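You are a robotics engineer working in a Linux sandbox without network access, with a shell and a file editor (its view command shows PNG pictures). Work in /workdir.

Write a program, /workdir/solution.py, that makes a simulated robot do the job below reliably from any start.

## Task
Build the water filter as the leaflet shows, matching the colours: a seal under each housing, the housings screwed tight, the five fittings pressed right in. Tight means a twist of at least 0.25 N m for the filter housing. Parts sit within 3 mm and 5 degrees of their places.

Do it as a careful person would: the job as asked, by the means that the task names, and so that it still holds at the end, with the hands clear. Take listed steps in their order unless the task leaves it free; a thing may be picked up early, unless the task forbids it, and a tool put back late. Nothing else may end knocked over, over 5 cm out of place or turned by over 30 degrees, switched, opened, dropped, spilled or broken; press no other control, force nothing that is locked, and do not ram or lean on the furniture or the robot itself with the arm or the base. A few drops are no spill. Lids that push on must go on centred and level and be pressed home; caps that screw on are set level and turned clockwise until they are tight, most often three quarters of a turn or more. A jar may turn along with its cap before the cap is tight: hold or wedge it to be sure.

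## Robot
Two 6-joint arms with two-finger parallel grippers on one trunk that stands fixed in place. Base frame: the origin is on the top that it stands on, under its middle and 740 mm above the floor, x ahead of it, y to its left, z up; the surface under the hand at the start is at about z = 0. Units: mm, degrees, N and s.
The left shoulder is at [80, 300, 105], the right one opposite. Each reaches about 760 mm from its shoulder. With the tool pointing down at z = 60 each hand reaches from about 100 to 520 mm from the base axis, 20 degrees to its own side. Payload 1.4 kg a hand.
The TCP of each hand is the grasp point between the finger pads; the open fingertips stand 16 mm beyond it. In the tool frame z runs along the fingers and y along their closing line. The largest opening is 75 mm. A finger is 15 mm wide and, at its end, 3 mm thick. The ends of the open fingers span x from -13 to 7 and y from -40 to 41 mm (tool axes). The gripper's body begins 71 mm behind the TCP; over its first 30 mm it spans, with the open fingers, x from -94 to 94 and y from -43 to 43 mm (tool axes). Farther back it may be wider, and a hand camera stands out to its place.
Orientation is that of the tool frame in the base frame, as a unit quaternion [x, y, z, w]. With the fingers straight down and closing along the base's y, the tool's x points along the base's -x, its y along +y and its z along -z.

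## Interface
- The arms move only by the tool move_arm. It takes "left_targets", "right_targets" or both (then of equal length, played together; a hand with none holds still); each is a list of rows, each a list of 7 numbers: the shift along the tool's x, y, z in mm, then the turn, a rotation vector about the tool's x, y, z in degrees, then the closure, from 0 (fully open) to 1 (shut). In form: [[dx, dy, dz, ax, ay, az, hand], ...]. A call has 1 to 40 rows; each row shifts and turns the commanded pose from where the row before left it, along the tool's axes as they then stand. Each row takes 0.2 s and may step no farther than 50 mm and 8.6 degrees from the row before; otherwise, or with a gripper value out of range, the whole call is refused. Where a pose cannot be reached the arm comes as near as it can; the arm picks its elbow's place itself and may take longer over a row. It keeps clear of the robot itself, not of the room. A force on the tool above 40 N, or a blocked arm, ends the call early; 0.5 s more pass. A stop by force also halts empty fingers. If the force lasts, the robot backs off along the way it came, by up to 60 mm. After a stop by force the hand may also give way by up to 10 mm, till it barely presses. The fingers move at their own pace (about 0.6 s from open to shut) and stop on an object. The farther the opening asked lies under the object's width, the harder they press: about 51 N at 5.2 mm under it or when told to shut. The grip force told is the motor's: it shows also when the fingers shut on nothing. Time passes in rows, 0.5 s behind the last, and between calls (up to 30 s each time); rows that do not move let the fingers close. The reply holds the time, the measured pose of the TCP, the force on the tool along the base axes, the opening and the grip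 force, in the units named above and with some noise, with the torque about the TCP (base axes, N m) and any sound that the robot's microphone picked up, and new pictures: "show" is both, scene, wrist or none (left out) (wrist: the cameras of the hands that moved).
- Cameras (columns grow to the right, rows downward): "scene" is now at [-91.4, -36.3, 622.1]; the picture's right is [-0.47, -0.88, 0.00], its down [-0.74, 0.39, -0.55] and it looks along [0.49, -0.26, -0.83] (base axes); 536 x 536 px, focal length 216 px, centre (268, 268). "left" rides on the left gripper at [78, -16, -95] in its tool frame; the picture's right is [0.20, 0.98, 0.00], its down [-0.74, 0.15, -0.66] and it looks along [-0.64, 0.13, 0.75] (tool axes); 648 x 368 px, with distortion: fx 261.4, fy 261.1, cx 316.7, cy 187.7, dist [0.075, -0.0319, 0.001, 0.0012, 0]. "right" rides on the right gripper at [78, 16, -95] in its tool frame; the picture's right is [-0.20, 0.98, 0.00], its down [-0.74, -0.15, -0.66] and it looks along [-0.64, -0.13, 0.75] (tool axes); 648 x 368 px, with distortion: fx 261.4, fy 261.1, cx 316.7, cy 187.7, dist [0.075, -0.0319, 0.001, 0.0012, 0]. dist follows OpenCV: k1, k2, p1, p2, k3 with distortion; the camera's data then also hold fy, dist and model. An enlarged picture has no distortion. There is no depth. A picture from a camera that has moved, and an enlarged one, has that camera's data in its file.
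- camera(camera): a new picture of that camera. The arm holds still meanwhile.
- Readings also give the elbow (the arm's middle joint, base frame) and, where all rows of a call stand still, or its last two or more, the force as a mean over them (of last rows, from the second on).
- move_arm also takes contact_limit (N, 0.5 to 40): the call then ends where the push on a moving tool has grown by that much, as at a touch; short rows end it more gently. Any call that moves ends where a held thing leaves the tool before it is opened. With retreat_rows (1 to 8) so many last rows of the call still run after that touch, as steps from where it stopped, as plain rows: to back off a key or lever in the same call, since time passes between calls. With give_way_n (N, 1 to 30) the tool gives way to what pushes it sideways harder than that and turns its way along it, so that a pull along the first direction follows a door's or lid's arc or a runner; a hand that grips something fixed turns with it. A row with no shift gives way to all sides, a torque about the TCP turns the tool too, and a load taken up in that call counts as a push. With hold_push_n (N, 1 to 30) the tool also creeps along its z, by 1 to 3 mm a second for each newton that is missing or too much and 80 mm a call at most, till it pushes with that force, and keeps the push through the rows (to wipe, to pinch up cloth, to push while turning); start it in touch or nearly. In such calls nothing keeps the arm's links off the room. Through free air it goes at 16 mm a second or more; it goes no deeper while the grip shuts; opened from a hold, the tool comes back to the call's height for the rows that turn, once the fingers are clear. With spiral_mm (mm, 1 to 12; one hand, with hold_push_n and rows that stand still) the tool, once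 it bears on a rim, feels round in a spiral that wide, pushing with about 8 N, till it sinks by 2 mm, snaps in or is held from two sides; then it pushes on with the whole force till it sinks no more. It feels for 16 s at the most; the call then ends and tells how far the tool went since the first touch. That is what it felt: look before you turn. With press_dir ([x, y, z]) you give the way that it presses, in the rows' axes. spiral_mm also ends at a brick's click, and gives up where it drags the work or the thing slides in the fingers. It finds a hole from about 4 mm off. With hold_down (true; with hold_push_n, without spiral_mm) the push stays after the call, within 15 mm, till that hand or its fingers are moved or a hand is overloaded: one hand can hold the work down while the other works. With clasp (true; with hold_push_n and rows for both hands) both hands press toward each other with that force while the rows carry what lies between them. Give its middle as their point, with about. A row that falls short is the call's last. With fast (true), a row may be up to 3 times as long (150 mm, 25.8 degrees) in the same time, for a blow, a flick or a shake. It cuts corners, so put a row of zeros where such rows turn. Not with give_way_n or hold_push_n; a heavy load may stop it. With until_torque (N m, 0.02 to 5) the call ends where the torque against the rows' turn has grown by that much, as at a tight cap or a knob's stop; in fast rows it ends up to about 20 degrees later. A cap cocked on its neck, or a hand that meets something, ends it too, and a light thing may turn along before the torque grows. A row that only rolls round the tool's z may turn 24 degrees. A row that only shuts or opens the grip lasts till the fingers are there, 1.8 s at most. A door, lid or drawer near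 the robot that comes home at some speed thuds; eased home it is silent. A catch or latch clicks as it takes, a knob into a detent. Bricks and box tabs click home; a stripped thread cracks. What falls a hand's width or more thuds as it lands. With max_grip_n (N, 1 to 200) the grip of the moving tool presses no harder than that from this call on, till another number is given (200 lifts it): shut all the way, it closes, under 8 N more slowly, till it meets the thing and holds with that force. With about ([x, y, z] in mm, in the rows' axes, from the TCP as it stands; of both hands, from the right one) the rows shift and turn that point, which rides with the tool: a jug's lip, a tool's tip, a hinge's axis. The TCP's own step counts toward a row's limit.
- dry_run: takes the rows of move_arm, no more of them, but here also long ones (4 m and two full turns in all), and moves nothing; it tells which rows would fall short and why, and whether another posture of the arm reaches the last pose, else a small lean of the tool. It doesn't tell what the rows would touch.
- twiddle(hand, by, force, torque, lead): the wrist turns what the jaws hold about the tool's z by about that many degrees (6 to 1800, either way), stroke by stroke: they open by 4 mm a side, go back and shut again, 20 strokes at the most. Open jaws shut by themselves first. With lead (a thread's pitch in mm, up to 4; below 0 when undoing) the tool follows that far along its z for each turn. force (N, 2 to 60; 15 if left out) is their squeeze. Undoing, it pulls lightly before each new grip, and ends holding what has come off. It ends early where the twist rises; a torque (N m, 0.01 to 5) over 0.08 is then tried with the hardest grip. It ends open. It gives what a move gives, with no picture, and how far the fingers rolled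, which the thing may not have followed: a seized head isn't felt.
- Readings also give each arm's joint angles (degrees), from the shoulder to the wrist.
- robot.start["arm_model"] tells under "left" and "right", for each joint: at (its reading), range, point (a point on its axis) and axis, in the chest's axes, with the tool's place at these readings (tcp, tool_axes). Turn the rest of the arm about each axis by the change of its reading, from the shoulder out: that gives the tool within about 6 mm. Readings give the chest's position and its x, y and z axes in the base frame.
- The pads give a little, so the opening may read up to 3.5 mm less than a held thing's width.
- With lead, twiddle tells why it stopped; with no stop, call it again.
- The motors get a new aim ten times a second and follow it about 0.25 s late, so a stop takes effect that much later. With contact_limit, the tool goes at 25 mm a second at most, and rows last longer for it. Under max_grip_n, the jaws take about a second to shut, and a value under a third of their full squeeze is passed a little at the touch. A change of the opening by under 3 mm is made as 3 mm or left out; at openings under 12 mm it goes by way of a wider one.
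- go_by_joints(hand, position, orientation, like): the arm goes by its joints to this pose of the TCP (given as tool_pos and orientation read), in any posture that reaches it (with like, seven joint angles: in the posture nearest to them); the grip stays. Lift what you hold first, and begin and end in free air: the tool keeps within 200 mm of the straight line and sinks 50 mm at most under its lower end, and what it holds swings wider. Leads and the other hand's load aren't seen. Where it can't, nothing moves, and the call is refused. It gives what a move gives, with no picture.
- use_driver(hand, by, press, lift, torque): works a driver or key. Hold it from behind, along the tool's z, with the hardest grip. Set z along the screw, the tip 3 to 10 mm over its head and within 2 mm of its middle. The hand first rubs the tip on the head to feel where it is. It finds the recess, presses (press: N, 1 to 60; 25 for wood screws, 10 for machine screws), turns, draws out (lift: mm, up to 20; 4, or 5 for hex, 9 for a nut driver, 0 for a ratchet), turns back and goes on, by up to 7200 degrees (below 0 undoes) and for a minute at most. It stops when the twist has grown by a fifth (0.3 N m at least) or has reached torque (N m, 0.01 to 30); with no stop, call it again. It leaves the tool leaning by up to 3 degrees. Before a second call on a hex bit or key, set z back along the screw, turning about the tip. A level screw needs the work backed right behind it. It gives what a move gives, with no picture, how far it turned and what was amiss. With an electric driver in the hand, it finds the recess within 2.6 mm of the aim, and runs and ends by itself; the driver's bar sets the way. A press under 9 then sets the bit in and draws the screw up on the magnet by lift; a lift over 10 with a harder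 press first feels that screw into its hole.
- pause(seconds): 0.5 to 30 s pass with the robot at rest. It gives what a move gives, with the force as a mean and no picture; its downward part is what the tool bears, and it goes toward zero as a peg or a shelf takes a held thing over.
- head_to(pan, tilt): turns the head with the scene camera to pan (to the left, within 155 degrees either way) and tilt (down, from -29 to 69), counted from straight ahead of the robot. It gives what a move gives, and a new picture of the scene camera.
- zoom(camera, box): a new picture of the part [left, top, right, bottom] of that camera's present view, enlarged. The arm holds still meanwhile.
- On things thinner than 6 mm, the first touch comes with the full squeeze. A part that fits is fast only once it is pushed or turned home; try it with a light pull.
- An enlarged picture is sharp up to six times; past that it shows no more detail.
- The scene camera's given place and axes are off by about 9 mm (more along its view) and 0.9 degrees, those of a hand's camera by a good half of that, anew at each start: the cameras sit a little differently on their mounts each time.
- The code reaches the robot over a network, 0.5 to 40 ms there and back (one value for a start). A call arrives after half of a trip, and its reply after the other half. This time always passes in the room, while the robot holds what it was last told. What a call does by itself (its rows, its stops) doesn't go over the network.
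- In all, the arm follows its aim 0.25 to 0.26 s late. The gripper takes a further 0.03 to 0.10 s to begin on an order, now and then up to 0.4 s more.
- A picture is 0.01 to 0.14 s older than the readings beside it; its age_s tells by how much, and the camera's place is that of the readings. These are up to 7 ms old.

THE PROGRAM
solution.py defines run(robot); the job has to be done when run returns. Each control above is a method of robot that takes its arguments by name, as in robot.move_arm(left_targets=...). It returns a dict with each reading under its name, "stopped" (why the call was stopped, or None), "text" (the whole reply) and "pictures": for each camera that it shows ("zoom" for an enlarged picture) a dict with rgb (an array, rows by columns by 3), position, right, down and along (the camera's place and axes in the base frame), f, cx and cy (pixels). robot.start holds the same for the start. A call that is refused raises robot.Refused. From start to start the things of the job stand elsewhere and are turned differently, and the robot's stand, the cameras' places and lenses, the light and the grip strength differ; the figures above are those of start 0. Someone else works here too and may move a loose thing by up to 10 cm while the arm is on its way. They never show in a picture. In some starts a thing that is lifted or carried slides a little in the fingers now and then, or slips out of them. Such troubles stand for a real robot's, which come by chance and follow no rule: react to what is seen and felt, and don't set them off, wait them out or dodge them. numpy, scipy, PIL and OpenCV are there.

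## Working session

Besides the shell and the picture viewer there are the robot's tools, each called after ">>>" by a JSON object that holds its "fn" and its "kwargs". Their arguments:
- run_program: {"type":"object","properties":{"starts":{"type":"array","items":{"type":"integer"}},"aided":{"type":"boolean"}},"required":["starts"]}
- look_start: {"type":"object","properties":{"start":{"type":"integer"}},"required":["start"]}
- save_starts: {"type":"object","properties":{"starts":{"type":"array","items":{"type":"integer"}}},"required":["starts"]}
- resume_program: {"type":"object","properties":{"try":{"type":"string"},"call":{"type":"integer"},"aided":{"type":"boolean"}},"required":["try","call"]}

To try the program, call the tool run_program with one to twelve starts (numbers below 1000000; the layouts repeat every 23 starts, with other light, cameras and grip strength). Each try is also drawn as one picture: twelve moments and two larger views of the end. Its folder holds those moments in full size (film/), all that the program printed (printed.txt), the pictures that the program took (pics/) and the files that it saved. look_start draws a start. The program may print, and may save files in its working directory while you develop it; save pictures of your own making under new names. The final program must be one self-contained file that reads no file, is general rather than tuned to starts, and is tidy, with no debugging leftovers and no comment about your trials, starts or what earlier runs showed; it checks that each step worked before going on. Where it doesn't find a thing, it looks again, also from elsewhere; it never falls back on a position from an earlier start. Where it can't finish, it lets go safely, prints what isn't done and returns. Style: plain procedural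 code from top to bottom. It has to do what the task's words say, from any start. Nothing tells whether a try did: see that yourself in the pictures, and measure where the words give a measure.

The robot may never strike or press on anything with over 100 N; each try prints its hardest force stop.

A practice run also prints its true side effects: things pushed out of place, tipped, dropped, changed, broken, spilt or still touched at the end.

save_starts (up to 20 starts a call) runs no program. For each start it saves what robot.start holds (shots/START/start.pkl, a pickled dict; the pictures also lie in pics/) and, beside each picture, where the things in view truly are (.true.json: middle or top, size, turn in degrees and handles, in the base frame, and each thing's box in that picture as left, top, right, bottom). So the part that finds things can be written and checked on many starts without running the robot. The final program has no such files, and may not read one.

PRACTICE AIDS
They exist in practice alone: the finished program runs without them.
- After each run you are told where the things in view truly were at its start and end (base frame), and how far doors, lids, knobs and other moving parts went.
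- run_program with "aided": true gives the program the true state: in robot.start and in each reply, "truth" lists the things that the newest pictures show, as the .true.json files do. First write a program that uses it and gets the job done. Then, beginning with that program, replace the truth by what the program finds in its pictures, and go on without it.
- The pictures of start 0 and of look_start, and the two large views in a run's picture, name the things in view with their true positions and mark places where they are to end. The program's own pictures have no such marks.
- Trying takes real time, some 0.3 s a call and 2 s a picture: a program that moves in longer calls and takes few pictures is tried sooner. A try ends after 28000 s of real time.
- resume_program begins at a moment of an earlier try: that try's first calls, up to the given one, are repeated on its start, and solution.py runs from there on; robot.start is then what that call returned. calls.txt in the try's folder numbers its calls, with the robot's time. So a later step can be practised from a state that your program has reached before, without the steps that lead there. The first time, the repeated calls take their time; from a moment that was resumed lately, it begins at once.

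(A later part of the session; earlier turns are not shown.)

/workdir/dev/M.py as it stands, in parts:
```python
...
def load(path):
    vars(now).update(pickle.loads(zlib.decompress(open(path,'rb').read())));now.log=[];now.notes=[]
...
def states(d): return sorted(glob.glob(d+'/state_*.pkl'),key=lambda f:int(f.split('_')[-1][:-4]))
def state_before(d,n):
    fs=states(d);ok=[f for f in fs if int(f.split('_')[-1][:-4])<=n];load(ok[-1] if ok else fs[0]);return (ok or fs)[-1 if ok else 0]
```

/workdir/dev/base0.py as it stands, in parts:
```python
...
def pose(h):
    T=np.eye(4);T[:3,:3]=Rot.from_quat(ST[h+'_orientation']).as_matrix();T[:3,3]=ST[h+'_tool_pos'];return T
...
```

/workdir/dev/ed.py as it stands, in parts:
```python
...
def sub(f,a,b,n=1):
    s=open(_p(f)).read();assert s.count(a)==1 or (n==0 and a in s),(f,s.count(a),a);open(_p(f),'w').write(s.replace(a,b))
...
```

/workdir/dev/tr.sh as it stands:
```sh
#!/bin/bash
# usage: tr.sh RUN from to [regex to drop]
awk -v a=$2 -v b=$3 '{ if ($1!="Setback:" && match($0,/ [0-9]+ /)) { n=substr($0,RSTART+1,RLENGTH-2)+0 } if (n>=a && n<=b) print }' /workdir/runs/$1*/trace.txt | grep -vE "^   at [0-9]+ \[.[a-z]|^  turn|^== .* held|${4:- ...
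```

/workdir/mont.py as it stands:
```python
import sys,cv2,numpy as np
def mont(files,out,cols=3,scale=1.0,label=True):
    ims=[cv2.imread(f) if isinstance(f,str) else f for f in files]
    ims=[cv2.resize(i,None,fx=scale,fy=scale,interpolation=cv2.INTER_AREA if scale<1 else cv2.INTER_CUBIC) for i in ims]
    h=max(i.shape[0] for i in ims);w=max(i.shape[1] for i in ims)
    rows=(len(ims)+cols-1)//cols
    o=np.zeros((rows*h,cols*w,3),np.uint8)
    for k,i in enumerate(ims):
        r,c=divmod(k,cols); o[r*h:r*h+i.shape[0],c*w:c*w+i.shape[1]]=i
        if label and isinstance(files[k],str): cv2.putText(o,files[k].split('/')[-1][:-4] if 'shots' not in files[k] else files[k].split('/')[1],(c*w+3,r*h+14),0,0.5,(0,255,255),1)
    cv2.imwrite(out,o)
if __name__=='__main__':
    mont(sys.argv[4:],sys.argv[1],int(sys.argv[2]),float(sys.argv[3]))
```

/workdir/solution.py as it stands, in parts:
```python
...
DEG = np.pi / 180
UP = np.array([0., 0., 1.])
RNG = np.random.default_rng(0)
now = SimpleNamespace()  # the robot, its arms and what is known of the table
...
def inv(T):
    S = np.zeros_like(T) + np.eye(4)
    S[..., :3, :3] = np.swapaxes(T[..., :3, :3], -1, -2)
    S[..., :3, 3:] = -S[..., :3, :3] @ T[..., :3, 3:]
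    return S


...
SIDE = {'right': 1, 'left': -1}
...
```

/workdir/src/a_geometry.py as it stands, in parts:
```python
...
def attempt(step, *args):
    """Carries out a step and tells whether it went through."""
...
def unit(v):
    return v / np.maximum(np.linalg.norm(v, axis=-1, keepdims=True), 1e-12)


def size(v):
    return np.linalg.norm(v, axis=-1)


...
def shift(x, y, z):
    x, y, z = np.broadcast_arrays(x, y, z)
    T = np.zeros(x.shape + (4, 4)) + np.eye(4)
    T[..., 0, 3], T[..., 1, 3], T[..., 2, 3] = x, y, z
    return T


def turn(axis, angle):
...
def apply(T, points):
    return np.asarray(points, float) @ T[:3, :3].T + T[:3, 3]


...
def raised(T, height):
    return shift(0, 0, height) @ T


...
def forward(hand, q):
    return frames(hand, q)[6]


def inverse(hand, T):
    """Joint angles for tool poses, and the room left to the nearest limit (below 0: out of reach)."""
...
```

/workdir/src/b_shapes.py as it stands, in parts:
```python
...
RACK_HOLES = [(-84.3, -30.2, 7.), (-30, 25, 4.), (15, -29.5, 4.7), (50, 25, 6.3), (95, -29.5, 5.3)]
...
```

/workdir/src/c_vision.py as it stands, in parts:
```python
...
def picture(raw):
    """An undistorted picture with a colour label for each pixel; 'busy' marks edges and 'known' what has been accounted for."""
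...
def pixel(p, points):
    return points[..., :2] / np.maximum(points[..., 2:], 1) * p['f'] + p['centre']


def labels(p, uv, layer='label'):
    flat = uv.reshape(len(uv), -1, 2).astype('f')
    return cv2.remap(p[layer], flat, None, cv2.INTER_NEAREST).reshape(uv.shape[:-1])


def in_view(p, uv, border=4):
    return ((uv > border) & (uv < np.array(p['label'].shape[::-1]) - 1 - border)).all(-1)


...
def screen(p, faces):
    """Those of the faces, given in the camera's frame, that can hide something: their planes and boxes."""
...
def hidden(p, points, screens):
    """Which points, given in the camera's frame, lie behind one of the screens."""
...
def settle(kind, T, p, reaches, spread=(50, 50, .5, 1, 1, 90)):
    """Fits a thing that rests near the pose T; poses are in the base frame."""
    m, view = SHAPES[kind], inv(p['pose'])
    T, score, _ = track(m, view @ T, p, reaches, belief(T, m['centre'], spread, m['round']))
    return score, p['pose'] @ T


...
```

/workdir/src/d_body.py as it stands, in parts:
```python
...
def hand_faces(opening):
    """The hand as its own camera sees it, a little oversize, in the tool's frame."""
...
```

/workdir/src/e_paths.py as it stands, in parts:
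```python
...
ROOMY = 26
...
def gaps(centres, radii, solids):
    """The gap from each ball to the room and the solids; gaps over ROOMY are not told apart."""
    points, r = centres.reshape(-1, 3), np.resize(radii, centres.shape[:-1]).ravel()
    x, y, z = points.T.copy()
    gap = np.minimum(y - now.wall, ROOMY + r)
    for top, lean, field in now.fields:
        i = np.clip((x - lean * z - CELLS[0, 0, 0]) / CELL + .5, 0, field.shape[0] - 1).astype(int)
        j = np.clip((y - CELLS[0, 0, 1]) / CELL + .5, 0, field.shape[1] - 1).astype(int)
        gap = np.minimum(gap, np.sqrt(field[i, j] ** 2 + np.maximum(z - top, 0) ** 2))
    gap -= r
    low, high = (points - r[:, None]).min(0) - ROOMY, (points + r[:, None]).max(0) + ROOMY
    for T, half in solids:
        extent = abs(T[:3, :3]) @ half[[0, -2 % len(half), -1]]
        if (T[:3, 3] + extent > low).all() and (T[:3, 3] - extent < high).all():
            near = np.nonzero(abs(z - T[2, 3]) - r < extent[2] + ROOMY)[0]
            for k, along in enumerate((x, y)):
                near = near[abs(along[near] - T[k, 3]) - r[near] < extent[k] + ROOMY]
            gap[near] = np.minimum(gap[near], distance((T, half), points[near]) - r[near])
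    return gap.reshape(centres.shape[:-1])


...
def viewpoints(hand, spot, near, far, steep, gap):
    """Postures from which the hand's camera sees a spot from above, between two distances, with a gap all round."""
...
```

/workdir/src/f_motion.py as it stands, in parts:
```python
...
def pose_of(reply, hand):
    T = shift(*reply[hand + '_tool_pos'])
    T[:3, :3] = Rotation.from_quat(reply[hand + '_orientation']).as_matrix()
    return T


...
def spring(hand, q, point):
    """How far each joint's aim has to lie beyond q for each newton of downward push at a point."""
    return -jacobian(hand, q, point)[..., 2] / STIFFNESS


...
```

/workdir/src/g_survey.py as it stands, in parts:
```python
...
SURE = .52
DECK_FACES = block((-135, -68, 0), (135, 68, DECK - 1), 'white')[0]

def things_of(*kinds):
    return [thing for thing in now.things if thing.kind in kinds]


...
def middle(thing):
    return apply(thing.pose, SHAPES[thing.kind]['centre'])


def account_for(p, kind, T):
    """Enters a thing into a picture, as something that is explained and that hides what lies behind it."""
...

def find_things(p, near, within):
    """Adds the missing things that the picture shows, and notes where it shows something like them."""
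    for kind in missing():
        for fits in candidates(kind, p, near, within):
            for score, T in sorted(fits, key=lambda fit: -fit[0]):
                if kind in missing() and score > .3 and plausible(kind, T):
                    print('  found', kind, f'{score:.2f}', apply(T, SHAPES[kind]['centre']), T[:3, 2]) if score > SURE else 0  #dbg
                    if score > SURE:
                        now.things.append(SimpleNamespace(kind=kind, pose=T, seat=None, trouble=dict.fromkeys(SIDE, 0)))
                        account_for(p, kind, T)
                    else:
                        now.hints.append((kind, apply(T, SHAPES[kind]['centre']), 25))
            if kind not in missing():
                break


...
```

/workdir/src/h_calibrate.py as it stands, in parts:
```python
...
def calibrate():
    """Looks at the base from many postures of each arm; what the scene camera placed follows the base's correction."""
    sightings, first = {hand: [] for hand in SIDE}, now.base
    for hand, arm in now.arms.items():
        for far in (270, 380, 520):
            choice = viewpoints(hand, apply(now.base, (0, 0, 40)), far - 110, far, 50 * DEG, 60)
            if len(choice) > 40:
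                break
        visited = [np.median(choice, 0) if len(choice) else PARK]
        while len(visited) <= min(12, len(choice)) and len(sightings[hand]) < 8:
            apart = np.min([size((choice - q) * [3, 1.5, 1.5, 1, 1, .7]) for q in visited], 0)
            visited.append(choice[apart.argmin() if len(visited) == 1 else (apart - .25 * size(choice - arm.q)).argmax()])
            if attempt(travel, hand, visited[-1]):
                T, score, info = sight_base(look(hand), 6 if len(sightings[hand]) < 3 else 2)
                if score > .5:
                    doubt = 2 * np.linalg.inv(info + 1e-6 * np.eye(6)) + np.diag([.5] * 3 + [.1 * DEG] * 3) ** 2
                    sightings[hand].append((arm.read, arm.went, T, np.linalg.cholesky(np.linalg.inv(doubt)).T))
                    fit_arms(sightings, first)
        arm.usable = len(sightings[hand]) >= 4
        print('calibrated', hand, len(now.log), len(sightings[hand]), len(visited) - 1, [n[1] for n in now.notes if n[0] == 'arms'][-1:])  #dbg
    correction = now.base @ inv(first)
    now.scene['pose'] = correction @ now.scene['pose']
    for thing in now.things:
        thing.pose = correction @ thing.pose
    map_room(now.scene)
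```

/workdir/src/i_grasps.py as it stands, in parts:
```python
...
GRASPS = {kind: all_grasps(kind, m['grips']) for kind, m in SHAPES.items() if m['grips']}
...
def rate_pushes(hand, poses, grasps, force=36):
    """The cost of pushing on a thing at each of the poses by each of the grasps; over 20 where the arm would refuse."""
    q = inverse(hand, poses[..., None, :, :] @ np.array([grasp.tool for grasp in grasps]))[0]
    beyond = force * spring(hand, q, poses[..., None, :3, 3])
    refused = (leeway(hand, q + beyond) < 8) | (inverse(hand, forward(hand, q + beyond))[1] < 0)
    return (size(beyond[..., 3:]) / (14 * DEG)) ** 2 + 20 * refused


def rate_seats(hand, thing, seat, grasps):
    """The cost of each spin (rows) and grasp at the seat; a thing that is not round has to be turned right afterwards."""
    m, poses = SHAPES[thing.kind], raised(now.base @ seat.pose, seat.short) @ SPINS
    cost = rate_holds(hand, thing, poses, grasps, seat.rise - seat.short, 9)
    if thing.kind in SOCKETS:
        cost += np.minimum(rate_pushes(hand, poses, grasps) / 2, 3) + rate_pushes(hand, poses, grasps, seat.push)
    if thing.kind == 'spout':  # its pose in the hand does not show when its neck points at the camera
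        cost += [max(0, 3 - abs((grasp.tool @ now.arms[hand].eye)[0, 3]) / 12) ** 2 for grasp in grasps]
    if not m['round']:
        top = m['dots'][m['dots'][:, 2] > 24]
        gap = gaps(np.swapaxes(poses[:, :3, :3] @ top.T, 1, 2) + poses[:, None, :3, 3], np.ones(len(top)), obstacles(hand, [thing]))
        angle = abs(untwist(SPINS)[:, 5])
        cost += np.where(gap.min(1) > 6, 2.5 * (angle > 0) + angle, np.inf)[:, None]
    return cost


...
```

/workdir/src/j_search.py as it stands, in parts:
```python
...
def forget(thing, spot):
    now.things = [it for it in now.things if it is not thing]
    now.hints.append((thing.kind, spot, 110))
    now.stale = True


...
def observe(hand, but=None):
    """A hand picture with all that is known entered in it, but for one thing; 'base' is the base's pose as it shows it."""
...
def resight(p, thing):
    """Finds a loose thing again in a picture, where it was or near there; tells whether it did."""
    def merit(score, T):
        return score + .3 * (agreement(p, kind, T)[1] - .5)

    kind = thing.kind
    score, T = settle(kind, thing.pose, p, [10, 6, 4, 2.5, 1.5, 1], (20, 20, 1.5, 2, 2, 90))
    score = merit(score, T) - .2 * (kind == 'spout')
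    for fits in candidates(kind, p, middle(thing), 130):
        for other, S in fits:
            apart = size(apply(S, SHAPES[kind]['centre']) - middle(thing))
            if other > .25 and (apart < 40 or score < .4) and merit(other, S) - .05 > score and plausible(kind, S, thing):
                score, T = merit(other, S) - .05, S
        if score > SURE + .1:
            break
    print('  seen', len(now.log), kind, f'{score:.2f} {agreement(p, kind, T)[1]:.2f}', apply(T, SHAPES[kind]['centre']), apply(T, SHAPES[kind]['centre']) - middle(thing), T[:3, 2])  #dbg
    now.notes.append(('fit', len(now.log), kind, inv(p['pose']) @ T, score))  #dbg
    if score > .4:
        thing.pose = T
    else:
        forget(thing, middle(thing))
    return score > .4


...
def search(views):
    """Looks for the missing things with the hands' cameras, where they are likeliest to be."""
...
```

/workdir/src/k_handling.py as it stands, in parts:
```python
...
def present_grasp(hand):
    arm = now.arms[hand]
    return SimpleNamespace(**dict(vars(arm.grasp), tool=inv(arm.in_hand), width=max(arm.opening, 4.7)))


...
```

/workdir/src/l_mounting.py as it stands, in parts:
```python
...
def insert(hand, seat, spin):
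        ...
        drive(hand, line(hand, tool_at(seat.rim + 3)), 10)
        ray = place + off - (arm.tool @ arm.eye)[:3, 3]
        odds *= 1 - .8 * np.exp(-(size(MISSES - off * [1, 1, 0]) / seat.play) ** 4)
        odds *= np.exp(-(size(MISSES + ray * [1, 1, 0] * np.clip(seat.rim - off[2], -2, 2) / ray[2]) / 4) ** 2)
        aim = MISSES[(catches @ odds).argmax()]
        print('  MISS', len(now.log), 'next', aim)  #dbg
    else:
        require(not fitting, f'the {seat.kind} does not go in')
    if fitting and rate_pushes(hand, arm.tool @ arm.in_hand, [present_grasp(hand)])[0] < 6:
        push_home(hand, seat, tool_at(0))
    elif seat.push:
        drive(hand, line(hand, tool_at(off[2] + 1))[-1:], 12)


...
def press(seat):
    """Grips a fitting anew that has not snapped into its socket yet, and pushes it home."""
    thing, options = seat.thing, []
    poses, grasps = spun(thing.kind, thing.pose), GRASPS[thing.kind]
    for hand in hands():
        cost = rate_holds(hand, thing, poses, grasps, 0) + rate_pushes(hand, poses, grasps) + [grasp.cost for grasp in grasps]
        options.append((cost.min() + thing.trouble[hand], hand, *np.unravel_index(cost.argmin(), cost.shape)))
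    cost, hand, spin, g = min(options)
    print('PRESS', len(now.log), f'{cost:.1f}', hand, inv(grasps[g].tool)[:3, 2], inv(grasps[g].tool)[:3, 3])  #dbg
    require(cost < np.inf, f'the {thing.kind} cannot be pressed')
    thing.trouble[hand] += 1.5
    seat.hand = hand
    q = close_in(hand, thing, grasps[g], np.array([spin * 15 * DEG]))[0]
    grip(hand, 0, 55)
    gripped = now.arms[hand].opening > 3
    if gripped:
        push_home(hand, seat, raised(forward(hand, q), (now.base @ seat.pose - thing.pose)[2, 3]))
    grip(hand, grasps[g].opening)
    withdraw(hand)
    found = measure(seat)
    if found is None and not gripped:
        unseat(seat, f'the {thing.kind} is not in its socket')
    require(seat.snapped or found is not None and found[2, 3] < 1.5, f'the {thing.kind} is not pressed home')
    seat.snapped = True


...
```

```bash
cd /workdir && cat dev/ed.py; cat /tmp/t2.py | head -30; grep -h "^STOP" runs/04[0-3]*/trace.txt | sed 's/  */ /g' | cut -c1-130 | head -24; for r in runs/043*; do awk '/^SEAT/{k=$3} /MISS/{m[k]++} /^SEAT/{s[k]++} END{for(k in s) if (m[k]>0) printf "%s %d/%d  ",k,m[k],s[k]; print ""}' $r/trace.txt; done
```

```text
import glob as _g
def _p(f): return _g.glob('/workdir/src/'+f+'*')[0]
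def sub(f,a,b,n=1):
    s=open(_p(f)).read();assert s.count(a)==1 or (n==0 and a in s),(f,s.count(a),a);open(_p(f),'w').write(s.replace(a,b))
def redef(f,name,text):
    import re
    s=open(_p(f)).read();m=re.search(r'^def '+name+r'\(.*?(?=^\n\n\S|\Z)',s,re.S|re.M);assert m,name
    open(_p(f),'w').write(s[:m.start()]+text.strip('\n')+'\n'+s[m.end():])
exec(open('/workdir/dev/M.py').read())
rows=pickle.load(open('/tmp/ends.pkl','rb'));g=np.mgrid[-32:32,-32:32].transpose(1,2,0)*1.;disc=size(g)<21
out=[]
for run,n,z,c,sc,im,vis,up in rows:
    ok=disc&vis
    if ok.sum()<.5*disc.sum() or c<.15: continue
    L=np.log(im[ok]+4);A=np.c_[g[ok],np.ones(ok.sum())];res=L-A@np.linalg.lstsq(A,L,rcond=None)[0];f=np.sqrt((res**2).sum(1).mean())
    t=np.clip(cv2.resize(im[...,::-1],(96,96))*1.3,0,255).astype(np.uint8)
    cv2.putText(t,f'{f:.3f}',(2,12),0,.42,(0,255,255) if z else (0,0,255),1);cv2.putText(t,f'{c:.1f} {run}:{n}',(2,92),0,.36,(255,255,255),1)
    out.append((f,t))
out.sort(key=lambda x:x[0]);print(len(out));sheet([t for f,t in out][-160:],20)
STOP 1350 [ 0.8 -2.6 2.1] [-68.5 29.6 18.2 25.3 -2.9 5.3] [-0.3 8.2 6.8 15.8 1.4 -0.6]
STOP 451 5.6, 93.4, 40.5]
STOP 714 [1. 0.1 0.9] [-75.3 52.7 -19.2 13.9 7.8 -5.8] [ 0.4 5. 4. 9.2 -1.3 0.1]
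STOP 570 ht_ft_force: [0.0, 0.5, -1.1]
STOP 1023 [-2.5 13.4 -0.6] [-75.5 74. -48.8 37.6 9.5 -5.6] [ 0.6 9.7 3.2 18.6 -2.3 0.3]
STOP 1032 [-3. 12.2 0.7] [-75.6 73.9 -48.5 37.4 9.6 -5.7] [ 0.4 10.2 3.2 18.7 -2.3 0.5]
STOP 1043 [-3.3 11.6 0.8] [-75.6 74. -48.8 37.6 9.5 -5.7] [ 0.3 10.1 3.9 18.7 -2.2 0.2]
STOP 1053 [-4.1 12.6 0.2] [-75.5 74. -48.8 37.6 10.4 -5.6] [ 0.4 9.7 4.5 17.5 -1.2 0.4]
STOP 1064 [-3.1 12.4 -0.1] [-75.5 73.7 -48.2 37.3 10.4 -6.5] [ 0.4 10.1 3.5 18. -1.2 -0.8]
STOP 1075 [-2.7 11.7 0.8] [-75.5 72.5 -48.2 37.3 10.4 -5.6] [ 0.4 8.1 3.7 18.6 -1.1 0.2]
STOP 1086 [-2.6 11.7 -0.8] [-75.5 73.9 -48.4 37.4 9.5 -5.6] [ 0.3 10. 3.5 18.2 -1.9 0.2]
STOP 1103 [-0.7 0.9 4.8] [ -6.5 -13. 48.7 64. -18.7 85.7] [-0.2 4.7 6.5 0.7 10.8 0.6]
STOP 1115 [-2.4 12.4 0.3] [-75.5 72.7 -48.5 37.4 10.4 -5.6] [ 0.3 8.6 3.9 18.3 -1.2 0.7]
STOP 794 [-0.2 -0.2 1.2] [-48.6 64.9 -40.4 58.8 -44.2 56.7] [ 0.3 9.5 3. 9.7 14.2 2.2]
STOP 99 [0.4 0. 0.1] [ 40.5 49. -40.1 81.5 -0.1 -115.3] [-0.4 1.1 -4.7 4.6 0.2 -0.3]
STOP 27 [ 0. 0.6 -0.2] [ 19. -49.7 50.4 63.4 24.6 88.1] [-21.7 -18.1 17.6 -6.1 20.2 17.4]
STOP 123 [-1.5 1.6 -1. ] [ 39.5 -9.3 35.2 68.3 -0.1 -68.2] [ 3.7 3.9 17.4 -0.7 -2.6 -14.8]
STOP 345 [-1.7 1.4 0.1] [-45.5 10.7 22.7 58.8 -10.2 -43.6] [ 4.6 13.3 4.5 5.2 -5. -36.4]
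STOP 171 [ 0.1 -0.1 -1.4] [ 31.6 -47.1 48.1 51.2 -5.5 15. ] [ 2.3 -5. -0.4 1.1 -0.4 0.5]
STOP 450 [0.4 0.6 0.3] [-70. 4.1 27.9 57.6 0.9 -32.3] [-23. -2.1 40. -9.5 4.4 -44.2]

yellow 3/1  housing 4/3  
housing 4/7  
spout 24/2  black 1/1  housing 1/3  
spout 9/2  black 3/1  

housing 4/9  




housing 4/9  
```

```bash
cd /workdir && cat > /tmp/t.py <<'E'
exec(open('/workdir/dev/M.py').read())
import re
rows=[]
for d in sorted(glob.glob('/workdir/runs/04[0-3]*')):
    try: log,notes=pickle.load(open(d+'/log.pkl','rb'))
    except: continue
    last=None
    for l in open(d+'/trace.txt'):
        w=l.split()
        if w and w[0]=='push':
            n=int(w[1]);name,a,r=log[n-1];h='left' if 'left_targets' in a else 'right';T=pose_of(r,h);q=inverse(h,T)[0]
            b=float(w[2])*spring(h,q,apply(T,(0,0,12)));rows.append((size(forward(h,q+b)[:3,3]-T[:3,3]),'ok',d[-2:],n,w[2],w[3],(b/DEG).round(0),r[h+'_ft_force']))
        if w and w[0]=='STOP' and 'blocked' in str(log[int(w[1])-1][2]['stopped']):
            n=int(w[1]);name,a,r=log[n-1];h='left' if 'left_targets' in a else 'right';T=pose_of(r,h)
            v=[np.array(x.split(),float) for x in re.findall(r'\[([^\]]*)\]',l)];rows.append((size(forward(h,v[1]*DEG)[:3,3]-T[:3,3]),'BLOCK',d[-2:],n,len(a[h+'_targets']),r['stopped'][:40],v[2].round(0)))
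rows.sort(key=lambda r:-r[0])
for r in rows[:32]: print(f'{r[0]:.0f}',*r[1:])
print(len(rows))
E
python /tmp/t.py | sed 's/  */ /g' | cut -c1-130; dev/tr.sh 043_start25 1005 1033 'held|travel' | head -12;  dev/tr.sh 043_start25 1095 1140 'held|travel' | head -24
```

```text
206 BLOCK 25 1043 23 stopped in row 23 (left hand): the arm w [ 0. 10. 4. 19. -2. 0.]
202 BLOCK 25 1053 22 stopped in row 22 (left hand): the arm w [ 0. 10. 4. 18. -1. 0.]
202 BLOCK 25 1086 22 stopped in row 22 (left hand): the arm w [ 0. 10. 4. 18. -2. 0.]
201 BLOCK 25 1032 22 stopped in row 22 (left hand): the arm w [ 0. 10. 3. 19. -2. 0.]
200 BLOCK 25 1064 22 stopped in row 22 (left hand): the arm w [ 0. 10. 4. 18. -1. -1.]
197 BLOCK 25 1023 22 stopped in row 22 (left hand): the arm w [ 1. 10. 3. 19. -2. 0.]
189 BLOCK 25 1115 21 stopped in row 21 (left hand): the arm w [ 0. 9. 4. 18. -1. 1.]
184 BLOCK 25 1075 22 stopped in row 22 (left hand): the arm w [ 0. 8. 4. 19. -1. 0.]
169 BLOCK 22 1350 7 stopped in row 7 (left hand): the arm wa [-0. 8. 7. 16. 1. -1.]
153 ok 23 841 25 True [ 0. 10. 6. 12. -8. 0.] [-1.4, -2.6, 25.9]
146 BLOCK 27 794 7 stopped in row 7 (left hand): the arm wa [ 0. 10. 3. 10. 14. 2.]
133 ok 27 720 25 True [ 0. 8. 5. 6. 18. 0.] [0.4, 0.8, 26.2]
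127 ok 22 1349 16 False [ 0. 6. 4. 14. 1. -0.] [-0.1, 5.4, 19.9]
125 ok 23 840 20 False [ 0. 8. 5. 10. -6. 0.] [-2.2, 2.0, 19.6]
119 BLOCK 23 714 21 stopped in row 21 (left hand): the arm w [ 0. 5. 4. 9. -1. 0.]
113 ok 34 891 20 True [ 0. 7. 4. 6. 14. 0.] [0.3, 2.0, 21.8]
110 ok 27 793 16 False [ 0. 6. 4. 7. 11. 0.] [-0.7, -1.0, 17.5]
109 ok 27 719 20 False [ 0. 6. 4. 5. 15. 0.] [-2.1, 1.0, 20.1]
103 ok 23 839 16 False [ 0. 6. 4. 8. -5. 0.] [-0.8, 3.2, 17.7]
92 ok 34 890 16 False [ 0. 5. 3. 5. 11. -0.] [3.2, 0.6, 16.7]
88 ok 27 718 16 False [ 0. 5. 3. 4. 12. 0.] [1.2, 0.6, 16.2]
84 ok 26 644 34 True [-0. 5. 7. 5. 8. 1.] [0.1, 0.3, 19.7]
79 ok 26 746 25 True [ 0. 7. 5. 3. -5. -0.] [-0.9, 2.4, 22.5]
74 ok 26 643 30 False [-0. 5. 6. 5. 7. 1.] [0.3, 0.8, 20.8]
69 ok 23 986 25 True [ 0. 3. 4. 1. 15. -0.] [2.8, -2.0, 18.2]
69 ok 25 1132 38 False [ 0. 5. 7. 0. 10. 0.] [0.6, -2.2, 34.0]
68 ok 26 679 16 True [-0. 3. 4. 8. 3. -0.] [1.3, -1.1, 18.2]
67 ok 23 881 25 True [ 0. 4. 5. 4. -10. 0.] [0.9, -0.3, 18.1]
65 ok 26 745 20 False [ 0. 5. 4. 3. -4. -0.] [-0.6, 0.0, 18.5]
64 ok 22 1159 30 False [ -0. 4. 5. -2. -14. -1.] [-0.3, -3.0, 35.9]
62 ok 26 642 25 False [-0. 4. 5. 4. 6. 0.] [-0.5, 1.1, 17.8]
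62 ok 25 1131 34 False [0. 4. 6. 0. 9. 0.] [-2.4, -3.2, 29.6]
89
 off 1006 base 0.65 [ 0.7 -0.5 0.9] [-2.2 0.6 22.6] [0.2 0.6] [-0.3 1.2 1.1]
 off 1011 base 0.45 [-0.5 -0.1 0.5] [-0.1 0.4 2.2] [ 0.4 -0.3] [-0.5 1.3 14.3]
 measured 1015 0.69 base 0.46 [-0. -0. 4.6 0.1 0. 13.9]
== 1015 mounted knob cpu 261 t 2264
PRESS 1015 14.8 left [-0.9 0. -0.5] [24.2 0. 17. ]
STOP 1023 [-2.5 13.4 -0.6] [-75.5 74. -48.8 37.6 9.5 -5.6] [ 0.6 9.7 3.2 18.6 -2.3 0.3]
Setback: the left arm was stopped in row 22 (left hand): the arm was blocked
PRESS 1026 16.3 left [-0.9 0. -0.5] [24.2 0. 17. ]
STOP 1032 [-3. 12.2 0.7] [-75.6 73.9 -48.5 37.4 9.6 -5.7] [ 0.4 10.2 3.2 18.7 -2.3 0.5]
Setback: the left arm was stopped in row 22 (left hand): the arm was blocked
 push 1098 16 False [ 0.4 -1.4 -1.6] [ 1.2 0.4 17.5]
 push 1099 20 False [ 1.6 -2.2 0.6] [-0.3 -0.1 22.4]
 push 1100 25 False [ 2. -2.2 0.6] [-1.4 -0.5 23.3]
 push 1101 30 False [ 3.3 -3.7 1.4] [-0.2 -3. 23.8]
 push 1102 34 False [ 3.5 -4. 1.5] [ 1.4 -2.1 27.7]
STOP 1103 [-0.7 0.9 4.8] [ -6.5 -13. 48.7 64. -18.7 85.7] [-0.2 4.7 6.5 0.7 10.8 0.6]
Setback: the right arm was stopped in row 4 (right hand): the force on the tool passed its limit at 42 N (the readings are from after the stop)
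PRESS 1106 25.3 left [-0.9 0. -0.5] [24.2 0. 17. ]
STOP 1115 [-2.4 12.4 0.3] [-75.5 72.7 -48.5 37.4 10.4 -5.6] [ 0.3 8.6 3.9 18.3 -1.2 0.7]
Setback: the left arm was stopped in row 21 (left hand): the arm was blocked
PRESS 1118 26.6 right [-0.5 0. -0.9] [14. 0. 35.2]
 push 1127 16 False [-0.3 -0.7 -2.6] [ 0.7 0.3 19.3]
 push 1128 20 False [ 1. -1.8 -0.6] [-2.5 -0.8 24. ]
 push 1129 25 False [ 1.9 -2.8 0.1] [-0.5 -2. 27.2]
 push 1130 30 False [ 2.2 -3.1 0.4] [ 1.9 -1.7 28.9]
 push 1131 34 False [ 2.4 -3.3 0.4] [-2.4 -3.2 29.6]
 push 1132 38 False [ 2.4 -3.5 0.8] [ 0.6 -2.2 34. ]
 measured 1136 0.48 base 0.77 [ 0. -0.1 -0.9 -0. -0.3 13.8]
== 1136 done knob cpu 276 t 2562
 measured 1137 0.00 base 0.48 [ 0. 0. 0. -0. -0. -39.4]
 measured 1139 0.88 base 0.84 [-0.1 0. 1.3 0.1 0.2 -0.3]
== 1139 done elbow cpu 279 t 2570
 measured 1140 0.00 base 0.87 [ 0. 0. -0. 0. 0. -38.4]
```

```bash
cd /workdir && cat > /tmp/ed1.py <<'E'
exec(open('/workdir/dev/ed.py').read())
# calibration viewpoints
sub('h','''        for far in (270, 380, 520):
            choice = viewpoints(hand, apply(now.base, (0, 0, 40)), far - 110, far, 50 * DEG, 60)
            if len(choice) > 40:
                break
''','''        choice = np.zeros((0, 6))
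        for far, gap in ((270, 60), (380, 60), (270, 45), (380, 45), (520, 60), (270, 30)):
            if len(choice) < 40:
                choice = np.r_[choice, viewpoints(hand, apply(now.base, (0, 0, 40)), far - 110, far, 50 * DEG, gap)]
''')
# wall margin
sub('e',"gap = np.minimum(y - now.wall, ROOMY + r)","gap = np.minimum(y - now.wall - np.clip((150 - x) / 10, 0, 25), ROOMY + r)")
# pushes
sub('i','''    return (size(beyond[..., 3:]) / (14 * DEG)) ** 2 + 20 * refused''','''    ahead = size((forward(hand, q + beyond) - forward(hand, q))[..., :3, 3])
    return (size(beyond[..., 3:]) / (14 * DEG)) ** 2 + (ahead / 120) ** 2 + 20 * refused''')
sub('i',"np.minimum(rate_pushes(hand, poses, grasps) / 2, 3)","np.minimum(rate_pushes(hand, poses, grasps) / 2, 5)")
sub('l',"[present_grasp(hand)])[0] < 6:","[present_grasp(hand)])[0] < 8:")
sub('l','''    thing.trouble[hand] += 1.5
    seat.hand = hand''','''    thing.trouble[hand] += 4
    seat.hand = hand''')
# what the camera sees at the seat
sub('i','''    if thing.kind == 'spout':  # its pose in the hand does not show when its neck points at the camera
        cost += [max(0, 3 - abs((grasp.tool @ now.arms[hand].eye)[0, 3]) / 12) ** 2 for grasp in grasps]
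''','''    cost += [rate_view(thing.kind, grasp.tool @ now.arms[hand].eye) for grasp in grasps]
''')
sub('i','''def rate_seats(''','''def rate_view(kind, camera):
    """What it costs that a camera at this pose from a held thing misses the seat under it, or cannot tell how it tilts."""
    _, down, along = apply(inv(camera), (0, 0, -10))
    head_on = {'housing': 55 - size(camera[:2, 3]), 'spout': 36 - abs(camera[0, 3])}.get(kind, 0)
    return min(max(-down / max(along, 1) - .4, 0) / .1, 5) ** 2 + (max(head_on, 0) / 12) ** 2


def rate_seats(''')
# ends of housings
sub('g','''def find_things(''','''def check_ends(p, thing):
    """Turns a housing's pose end for end if the picture shows that its mouth was taken for its bottom; the bottom is plain."""
    camera = apply(inv(thing.pose), p['pose'][:3, 3])
    spots = np.mgrid[-21:22, -21:22, :1].reshape(3, -1).T
    spots = spots[size(spots) < 21] + 106 * UP * (camera[2] > 53)
    points = apply(inv(p['pose']) @ thing.pose, spots)
    uv = pixel(p, points)
    shown = in_view(p, uv) & ~hidden(p, points, p['screens']) & (labels(p, uv[None], 'shadow')[0] == 0)
    if shown.mean() > .6 and abs(camera[2] - 53) - 53 > .35 * size(points[0]):
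        shades, ramp = np.log(labels(p, uv[None], 'image')[0][shown] + 4) if 0 else np.log(p['image'][tuple(np.round(uv[shown]).astype(int).T[::-1])] + 4), np.c_[spots[shown, :2], shown[shown]]
        rough = np.sqrt((size(shades - ramp @ np.linalg.lstsq(ramp, shades, rcond=None)[0]) ** 2).mean())
        print('  ends', len(now.log), f'{rough:.2f}', 'bottom' if camera[2] > 53 else 'mouth', middle(thing))  #dbg
        if not .14 < rough < .26:
            thing.doubtful = False
            if (rough < .2) != (camera[2] > 53):
                thing.pose = thing.pose @ END_FOR_END


def find_things(''')
sub('g','''        shades, ramp = np.log(labels(p, uv[None], 'image')[0][shown] + 4) if 0 else np.log(p['image'][tuple(np.round(uv[shown]).astype(int).T[::-1])] + 4), np.c_[spots[shown, :2], shown[shown]]
''','''        u, v = np.round(uv[shown]).astype(int).T
        shades, ramp = np.log(p['image'][v, u] + 4), np.c_[spots[shown, :2], np.ones(len(u))]
''')
sub('g',"DECK_FACES = ","END_FOR_END = shift(0, 0, 106) @ turn(0, np.pi)\nDECK_FACES = ")
sub('g','''                        now.things.append(SimpleNamespace(kind=kind, pose=T, seat=None, trouble=dict.fromkeys(SIDE, 0)))
                        account_for(p, kind, T)
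''','''                        now.things.append(SimpleNamespace(kind=kind, pose=T, seat=None, doubtful=kind == 'housing',
                                                          trouble=dict.fromkeys(SIDE, 0)))
                        if kind == 'housing':
                            check_ends(p, now.things[-1])
                        account_for(p, kind, T)
''')
sub('j','''    if score > .4:
        thing.pose = T
    else:
        forget(thing, middle(thing))
    return score > .4
''','''    if score <= .4:
        forget(thing, middle(thing))
    elif kind == 'housing':
        along = T[:3, 2] @ thing.pose[:3, 2]
        thing.pose, thing.doubtful = T @ END_FOR_END if along < 0 else T, thing.doubtful or abs(along) < .8
        check_ends(p, thing)
    else:
        thing.pose = T
    return score > .4


def look_into(thing):
    """Looks at one end of a housing, to tell its mouth from its bottom."""
    options = [(abs(unit((forward(hand, q) @ now.arms[hand].eye)[:3, 3] - middle(thing)) @ thing.pose[:3, 2]), hand, q)
               for hand in hands() for q in viewpoints(hand, middle(thing), 190, 300, 60 * DEG, 45)]
    for _, hand, q in sorted(options, key=lambda option: -option[0] - RNG.uniform(0, .1))[:3]:
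        if thing.doubtful and attempt(travel, hand, q) and not resight(observe(hand, thing), thing):
            break
    thing.doubtful = False
''')
E
python /tmp/ed1.py; cat > /tmp/t.py <<'E'
exec(open('/workdir/dev/M.py').read())
arm_eye=None
load(states('/workdir/runs/043_start26')[0])
for kind in ('housing','yellow','seal','bung','spout','gauge'):
    seen={}
    for g in GRASPS[kind]:
        lean=round(np.degrees(np.arctan2(inv(g.tool)[0,2],-inv(g.tool)[2,2]))/10)*10
        seen.setdefault(lean,[]).append(rate_view(kind,g.tool@now.arms['right'].eye))
    print(kind,' '.join(f'{k}:{min(v):.0f}-{max(v):.0f}' for k,v in sorted(seen.items())))
E
python /tmp/t.py
```

```text
housing -120:0-25 -110:0-25 -100:0-25 -90:0-25 -80:0-25 -70:0-25 -60:0-25 -50:0-16 -40:3-9 -30:1-4 -20:0-1 -10:0-0 0:0-0 10:0-0 20:0-0 30:4-4 40:6-7 50:4-4 60:0-0 70:0-0 80:0-0 90:0-0 100:0-0 110:0-0 120:0-0
yellow -120:0-11 -110:0-25 -100:0-25 -90:1-25 -80:2-25 -70:2-25 -60:1-18 -50:0-11 -40:0-6 -30:0-2 -20:0-0 -10:0-0 0:0-0 10:0-0 20:0-0 30:0-0 40:0-0 50:0-0 60:0-0 70:0-0 80:0-0 90:0-0 100:0-0 110:0-0 120:0-0
seal -30:0-0 -20:0-0 -10:0-0 0:0-0 10:0-0 20:0-0 30:0-0
bung -120:0-0 -110:0-0 -100:0-0 -90:0-0 -80:0-0 -70:0-0 -60:0-0 -50:0-0 -40:0-0 -30:0-0 -20:0-0 -10:0-0 0:0-0 10:0-0 20:0-0 30:0-0 40:0-0 50:0-0 60:0-0 70:0-0 80:0-0 90:0-0 100:0-0 110:0-0 120:0-0
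spout -90:0-28 -80:0-26 -70:0-26 -60:0-26 -50:2-24 -40:8-14 -30:2-7 -20:1-3 -10:1-1 0:1-1 10:1-1 20:0-7 30:0-8 40:1-8 50:0-8 60:0-8 70:0-6 80:0-8 90:0-8
gauge -120:0-0 -110:0-0 -100:0-0 -90:0-0 -80:0-0 -70:0-0 -60:0-0 -50:0-0 -40:0-0 -30:0-0 -20:0-0 -10:0-0 0:0-0 10:0-0 20:0-0 30:0-0 40:0-0 50:0-0 60:0-0 70:0-0 80:0-0 90:0-0 100:0-0 110:0-0 120:0-0
```

```bash
cd /workdir && cat > /tmp/t.py <<'E'
exec(open('/workdir/dev/M.py').read())
import re
for run,n in (('043_start27',833),('043_start26',782),('043_start23',0),('043_start25',0),('040',0),('041',0),('042',0)):
    d=glob.glob('/workdir/runs/'+run+'*')[0]
    if not n:
        m=re.search(r'^SEAT (\d+) spout',open(d+'/trace.txt').read(),re.M)
        if not m: continue
        n=int(m[1])
    state_before(d,n)
    log,notes=pickle.load(open(d+'/log.pkl','rb'))
    looks=[x for x in notes if x[0]=='look'];files=sorted(glob.glob(d+'/pics/*_right.png')+glob.glob(d+'/pics/*_left.png'),key=lambda f:int(f.split('/')[-1].split('_')[0]))[-len(looks):]
    x,fn=min(zip(looks,files),key=lambda x:abs(x[0][2]-n))
    p=picture(dict(x[8],rgb=cv2.imread(fn)[...,::-1].copy()));p['pose']=x[3];p['screens'].append(screen(p,apply(inv(x[4]),hand_faces(x[5]))))
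    arm=now.arms[x[1]];account_for(p,'spout',arm.tool@arm.in_hand)
    rack=things_of('rack')[0];hole=(*RACK_HOLES[0][:2],0)
    print(run,n,[(round(s,2),round(apply(T,hole)[2],1),round(np.degrees(np.arccos(T[2,2])),1)) for s,T in (settle('rack',raised(rack.pose,h),p,[12,8,5,3,2,1],sp) for h,sp in ((0,(15,15,1,.5,.5,8)),(0,(15,15,10,5,5,8)),(18,(15,15,10,5,5,8))))])
E
python /tmp/t.py | sed 's/np.float64//g'; dev/tr.sh 043_start30 600 630 'held|travel' | head -20; dev/tr.sh 043_start32 316 400 'travel' | head -50
```

```text
043_start27 833 [((0.61), (5.4), (4.0)), ((0.56), (-0.1), (1.6)), ((0.71), (16.1), (15.4))]
043_start26 782 [((0.67), (2.4), (1.2)), ((0.62), (3.9), (5.5)), ((0.62), (5.4), (6.0))]
043_start23 868 [((0.53), (3.3), (0.9)), ((0.6), (5.1), (1.1)), ((0.57), (3.5), (10.0))]
043_start25 907 [((0.48), (0.2), (0.4)), ((0.77), (-3.1), (3.6)), ((0.76), (-1.2), (7.9))]
040 1134 [((0.73), (1.7), (1.3)), ((0.72), (1.4), (1.0)), ((0.69), (2.0), (3.5))]
041 1133 [((0.67), (0.6), (1.1)), ((0.69), (1.1), (4.7)), ((0.66), (3.8), (5.9))]
042 1133 [((0.63), (1.7), (1.1)), ((0.69), (6.1), (3.4)), ((0.69), (3.3), (20.7))]
PLAN 600 housing 12.3 right [289.1 187.1 28.2] relay [ 0.9 0. -0.5] [-60.6 0. 35. ] [ 0 0 -63]
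 seen 603 housing 0.63 0.78 [291.8 187.3 26.8] [ 2.7 0.2 -1.5] [-1. 0.1 -0. ]
PLAN 604 housing 15.5 left [291.8 187.3 26.8] relay [ 0.6 0. -0.8] [-32.1 0. 38.3] [ 0 0 -78]
 seen 608 housing 0.68 0.91 [286.2 189.6 27.3] [-5.5 2.3 0.6] [-1. 0.1 0. ]
PLAN 609 housing 13.9 right [286.2 189.6 27.3] [-0.9 0. -0.5] [77.9 0. 45. ] [ 0 0 -58]
 seen 612 housing 1.02 0.99 [291.9 187.5 27.5] [ 5.7 -2.1 0.1] [-1. 0.1 0. ]
 at 615 [ 3.7 -9. -5.9] [-0.6 0.7 1.7]
Something is in the way to the housing
 grip 615 74.5 56 [ 3.7 -9. -5.9] [-0.6 0.7 1.7]
Setback: the fingers missed the housing
PLAN 619 housing 21.2 right [291.9 187.5 27.5] [-0.9 0. -0.5] [77.9 0. 45. ] [ 0 0 -58]
 seen 621 housing 0.95 0.99 [295.2 195.2 27.4] [ 3.4 7.6 -0. ] [-1. 0.1 -0. ]
PLAN 622 housing 32.2 left [295.2 195.2 27.4] relay [ 0.9 0. -0.5] [-31.2 0. 18. ] [ 0 0 -63]
 seen 625 housing 0.56 0.89 [287.5 197.5 27.6] [-7.7 2.3 0.2] [-1. 0.1 0. ]
Setback: the housing cannot be reached
Setback: the housing cannot be reached
Setback: the housing cannot be reached
Setback: the housing cannot be reached
 measured 316 0.54 base 0.56 [-0.1 0.2 4.4 -0.5 0.1 14.2]
== 316 done housing cpu 138 t 745
PLAN 317 housing 5.7 left [403.3 11.8 28.6] [ 0.7 0. -0.7] [-49.5 0. 49.5] [-54.5 0. -19.7]
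 seen 321 housing 0.57 1.00 [389. 103.4 26.2] [-14.3 91.6 -2.4] [ 0.3 -1. -0. ]
PLAN 322 housing 5.9 left [389. 103.4 26.2] relay [-1. 0. 0.2] [49.2 0. -8.7] [ 0 0 -53]
 seen 324 housing 0.44 0.88 [397.9 15.9 28.1] [ 8.9 -87.4 1.9] [ 0.1 1. -0. ]
PLAN 325 housing 6.3 left [397.9 15.9 28.1] [ 0.6 0. -0.8] [-32.1 0. 38.3] [-54.5 0. -19.7]
 seen 327 housing 0.23 0.48 [399.4 13.7 26.4] [ 1.6 -2.2 -1.7] [ 0.1 1. -0. ]
 found housing 0.84 [403.4 11.8 28.3] [-0. 1. -0.]
 found gauge 0.56 [ 485.3 -312.5 18.4] [-0. 0. 1.]
PLAN 336 housing 5.9 left [237.8 100.5 28. ] relay [1. 0. 0.2] [-68.9 0. -12.2] [ 0 0 -58]
 seen 338 housing 0.81 0.95 [234.9 99.1 27.3] [-2.9 -1.4 -0.7] [ 0.9 0.4 -0. ]
 at 341 [0.2 0.8 0.5] [ 0.3 -0.5 1.3]
 grip 342 54.4 56 [-1. 0.1 2.2] [ 0.1 -0.7 2.6]
 held 344 0.67 [ 0.6 0.6 -1.9] 1.2 54.4
 LAY 344 5.9 [270.2 74.2 28.4] [-1. 0. 0.]
STOP 345 [-1.7 1.4 0.1] [-45.5 10.7 22.7 58.8 -10.2 -43.6] [ 4.6 13.3 4.5 5.2 -5. -36.4]
Setback: the left arm was stopped in row 20 (left hand): the held thing left the tool
 held 346 0.16 [ 7.2 0.4 13.3] 12.6 30.2
 LAY 347 5.9 [188.8 16.9 28.4] [-0.9 0.5 0. ]
 held 349 0.00 [ 0. -0. 0.1] 0.3 0.0
Setback: the housing has slipped out
 found housing 0.78 [326.1 57.3 28.5] [-0.5 0.9 -0. ]
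PLAN 359 housing 37.5 left [326.1 57.3 28.5] relay [ 1. 0. -0.2] [-68.9 0. 12.2] [ 0 0 -53]
 seen 362 housing 0.82 0.93 [325.5 58.3 26.9] [-0.7 1. -1.6] [-0.5 0.9 -0. ]
 at 364 [ 0.4 -0.8 0.6] [-1.3 0.3 0.3]
 grip 365 54.4 56 [ 1. -0.6 2.2] [-1.3 0.5 0.9]
 held 367 0.66 [0.3 0.3 0. ] 0.9 54.4
 LAY 367 9.2 [103.9 92.9 28.4] [0.5 0.9 0. ]
 held 369 0.70 [-0. 0. 0.3] 0.7 54.4
 seen 373 housing 0.88 0.95 [130.7 138.1 30.3] [-0.5 -0.3 1.9] [ 0.5 0.9 -0. ]
PLAN 374 housing 5.8 left [130.7 138.1 30.3] [ 0.9 0. -0.5] [-77.9 0. 45. ] [ 0 0 -58]
 seen 378 housing 0.71 0.84 [128.5 138.8 29.5] [-2.1 0.7 -0.8] [ 0.5 0.9 -0. ]
 at 381 [-0.7 0.9 0.6] [0.5 0.7 2.5]
 grip 382 54.4 56 [1. 0.5 1.4] [ 1. -1.5 1.2]
 held 384 0.59 [-0.2 0.9 0.2] 1.2 54.4
SEAT 384 housing 0.0 270
 held 386 0.53 [-0. -0.2 -0.2] 1.1 54.4
Setback: the base is not to be seen
 held 387 0.52 [-0.3 -0.2 -0.1] 0.1 54.4
Setback: the housing has to be brought in anew
 held 389 0.48 [0.2 0.1 0. ] 0.3 54.4
SEAT 390 housing 0.1 285
 held 392 0.50 [ 0.1 -0.3 -0.1] 0.3 54.4
Setback: the base is not to be seen
 held 393 0.52 [-0.1 -0. 0. ] 0.1 54.4
Setback: the housing has to be brought in anew
 held 395 0.51 [ 0.1 -0.1 -0. ] 0.2 54.4
 LAY 396 11.6 [115.3 80.1 0. ] [0. 0. 1.]
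Setback: there is no clear way
```

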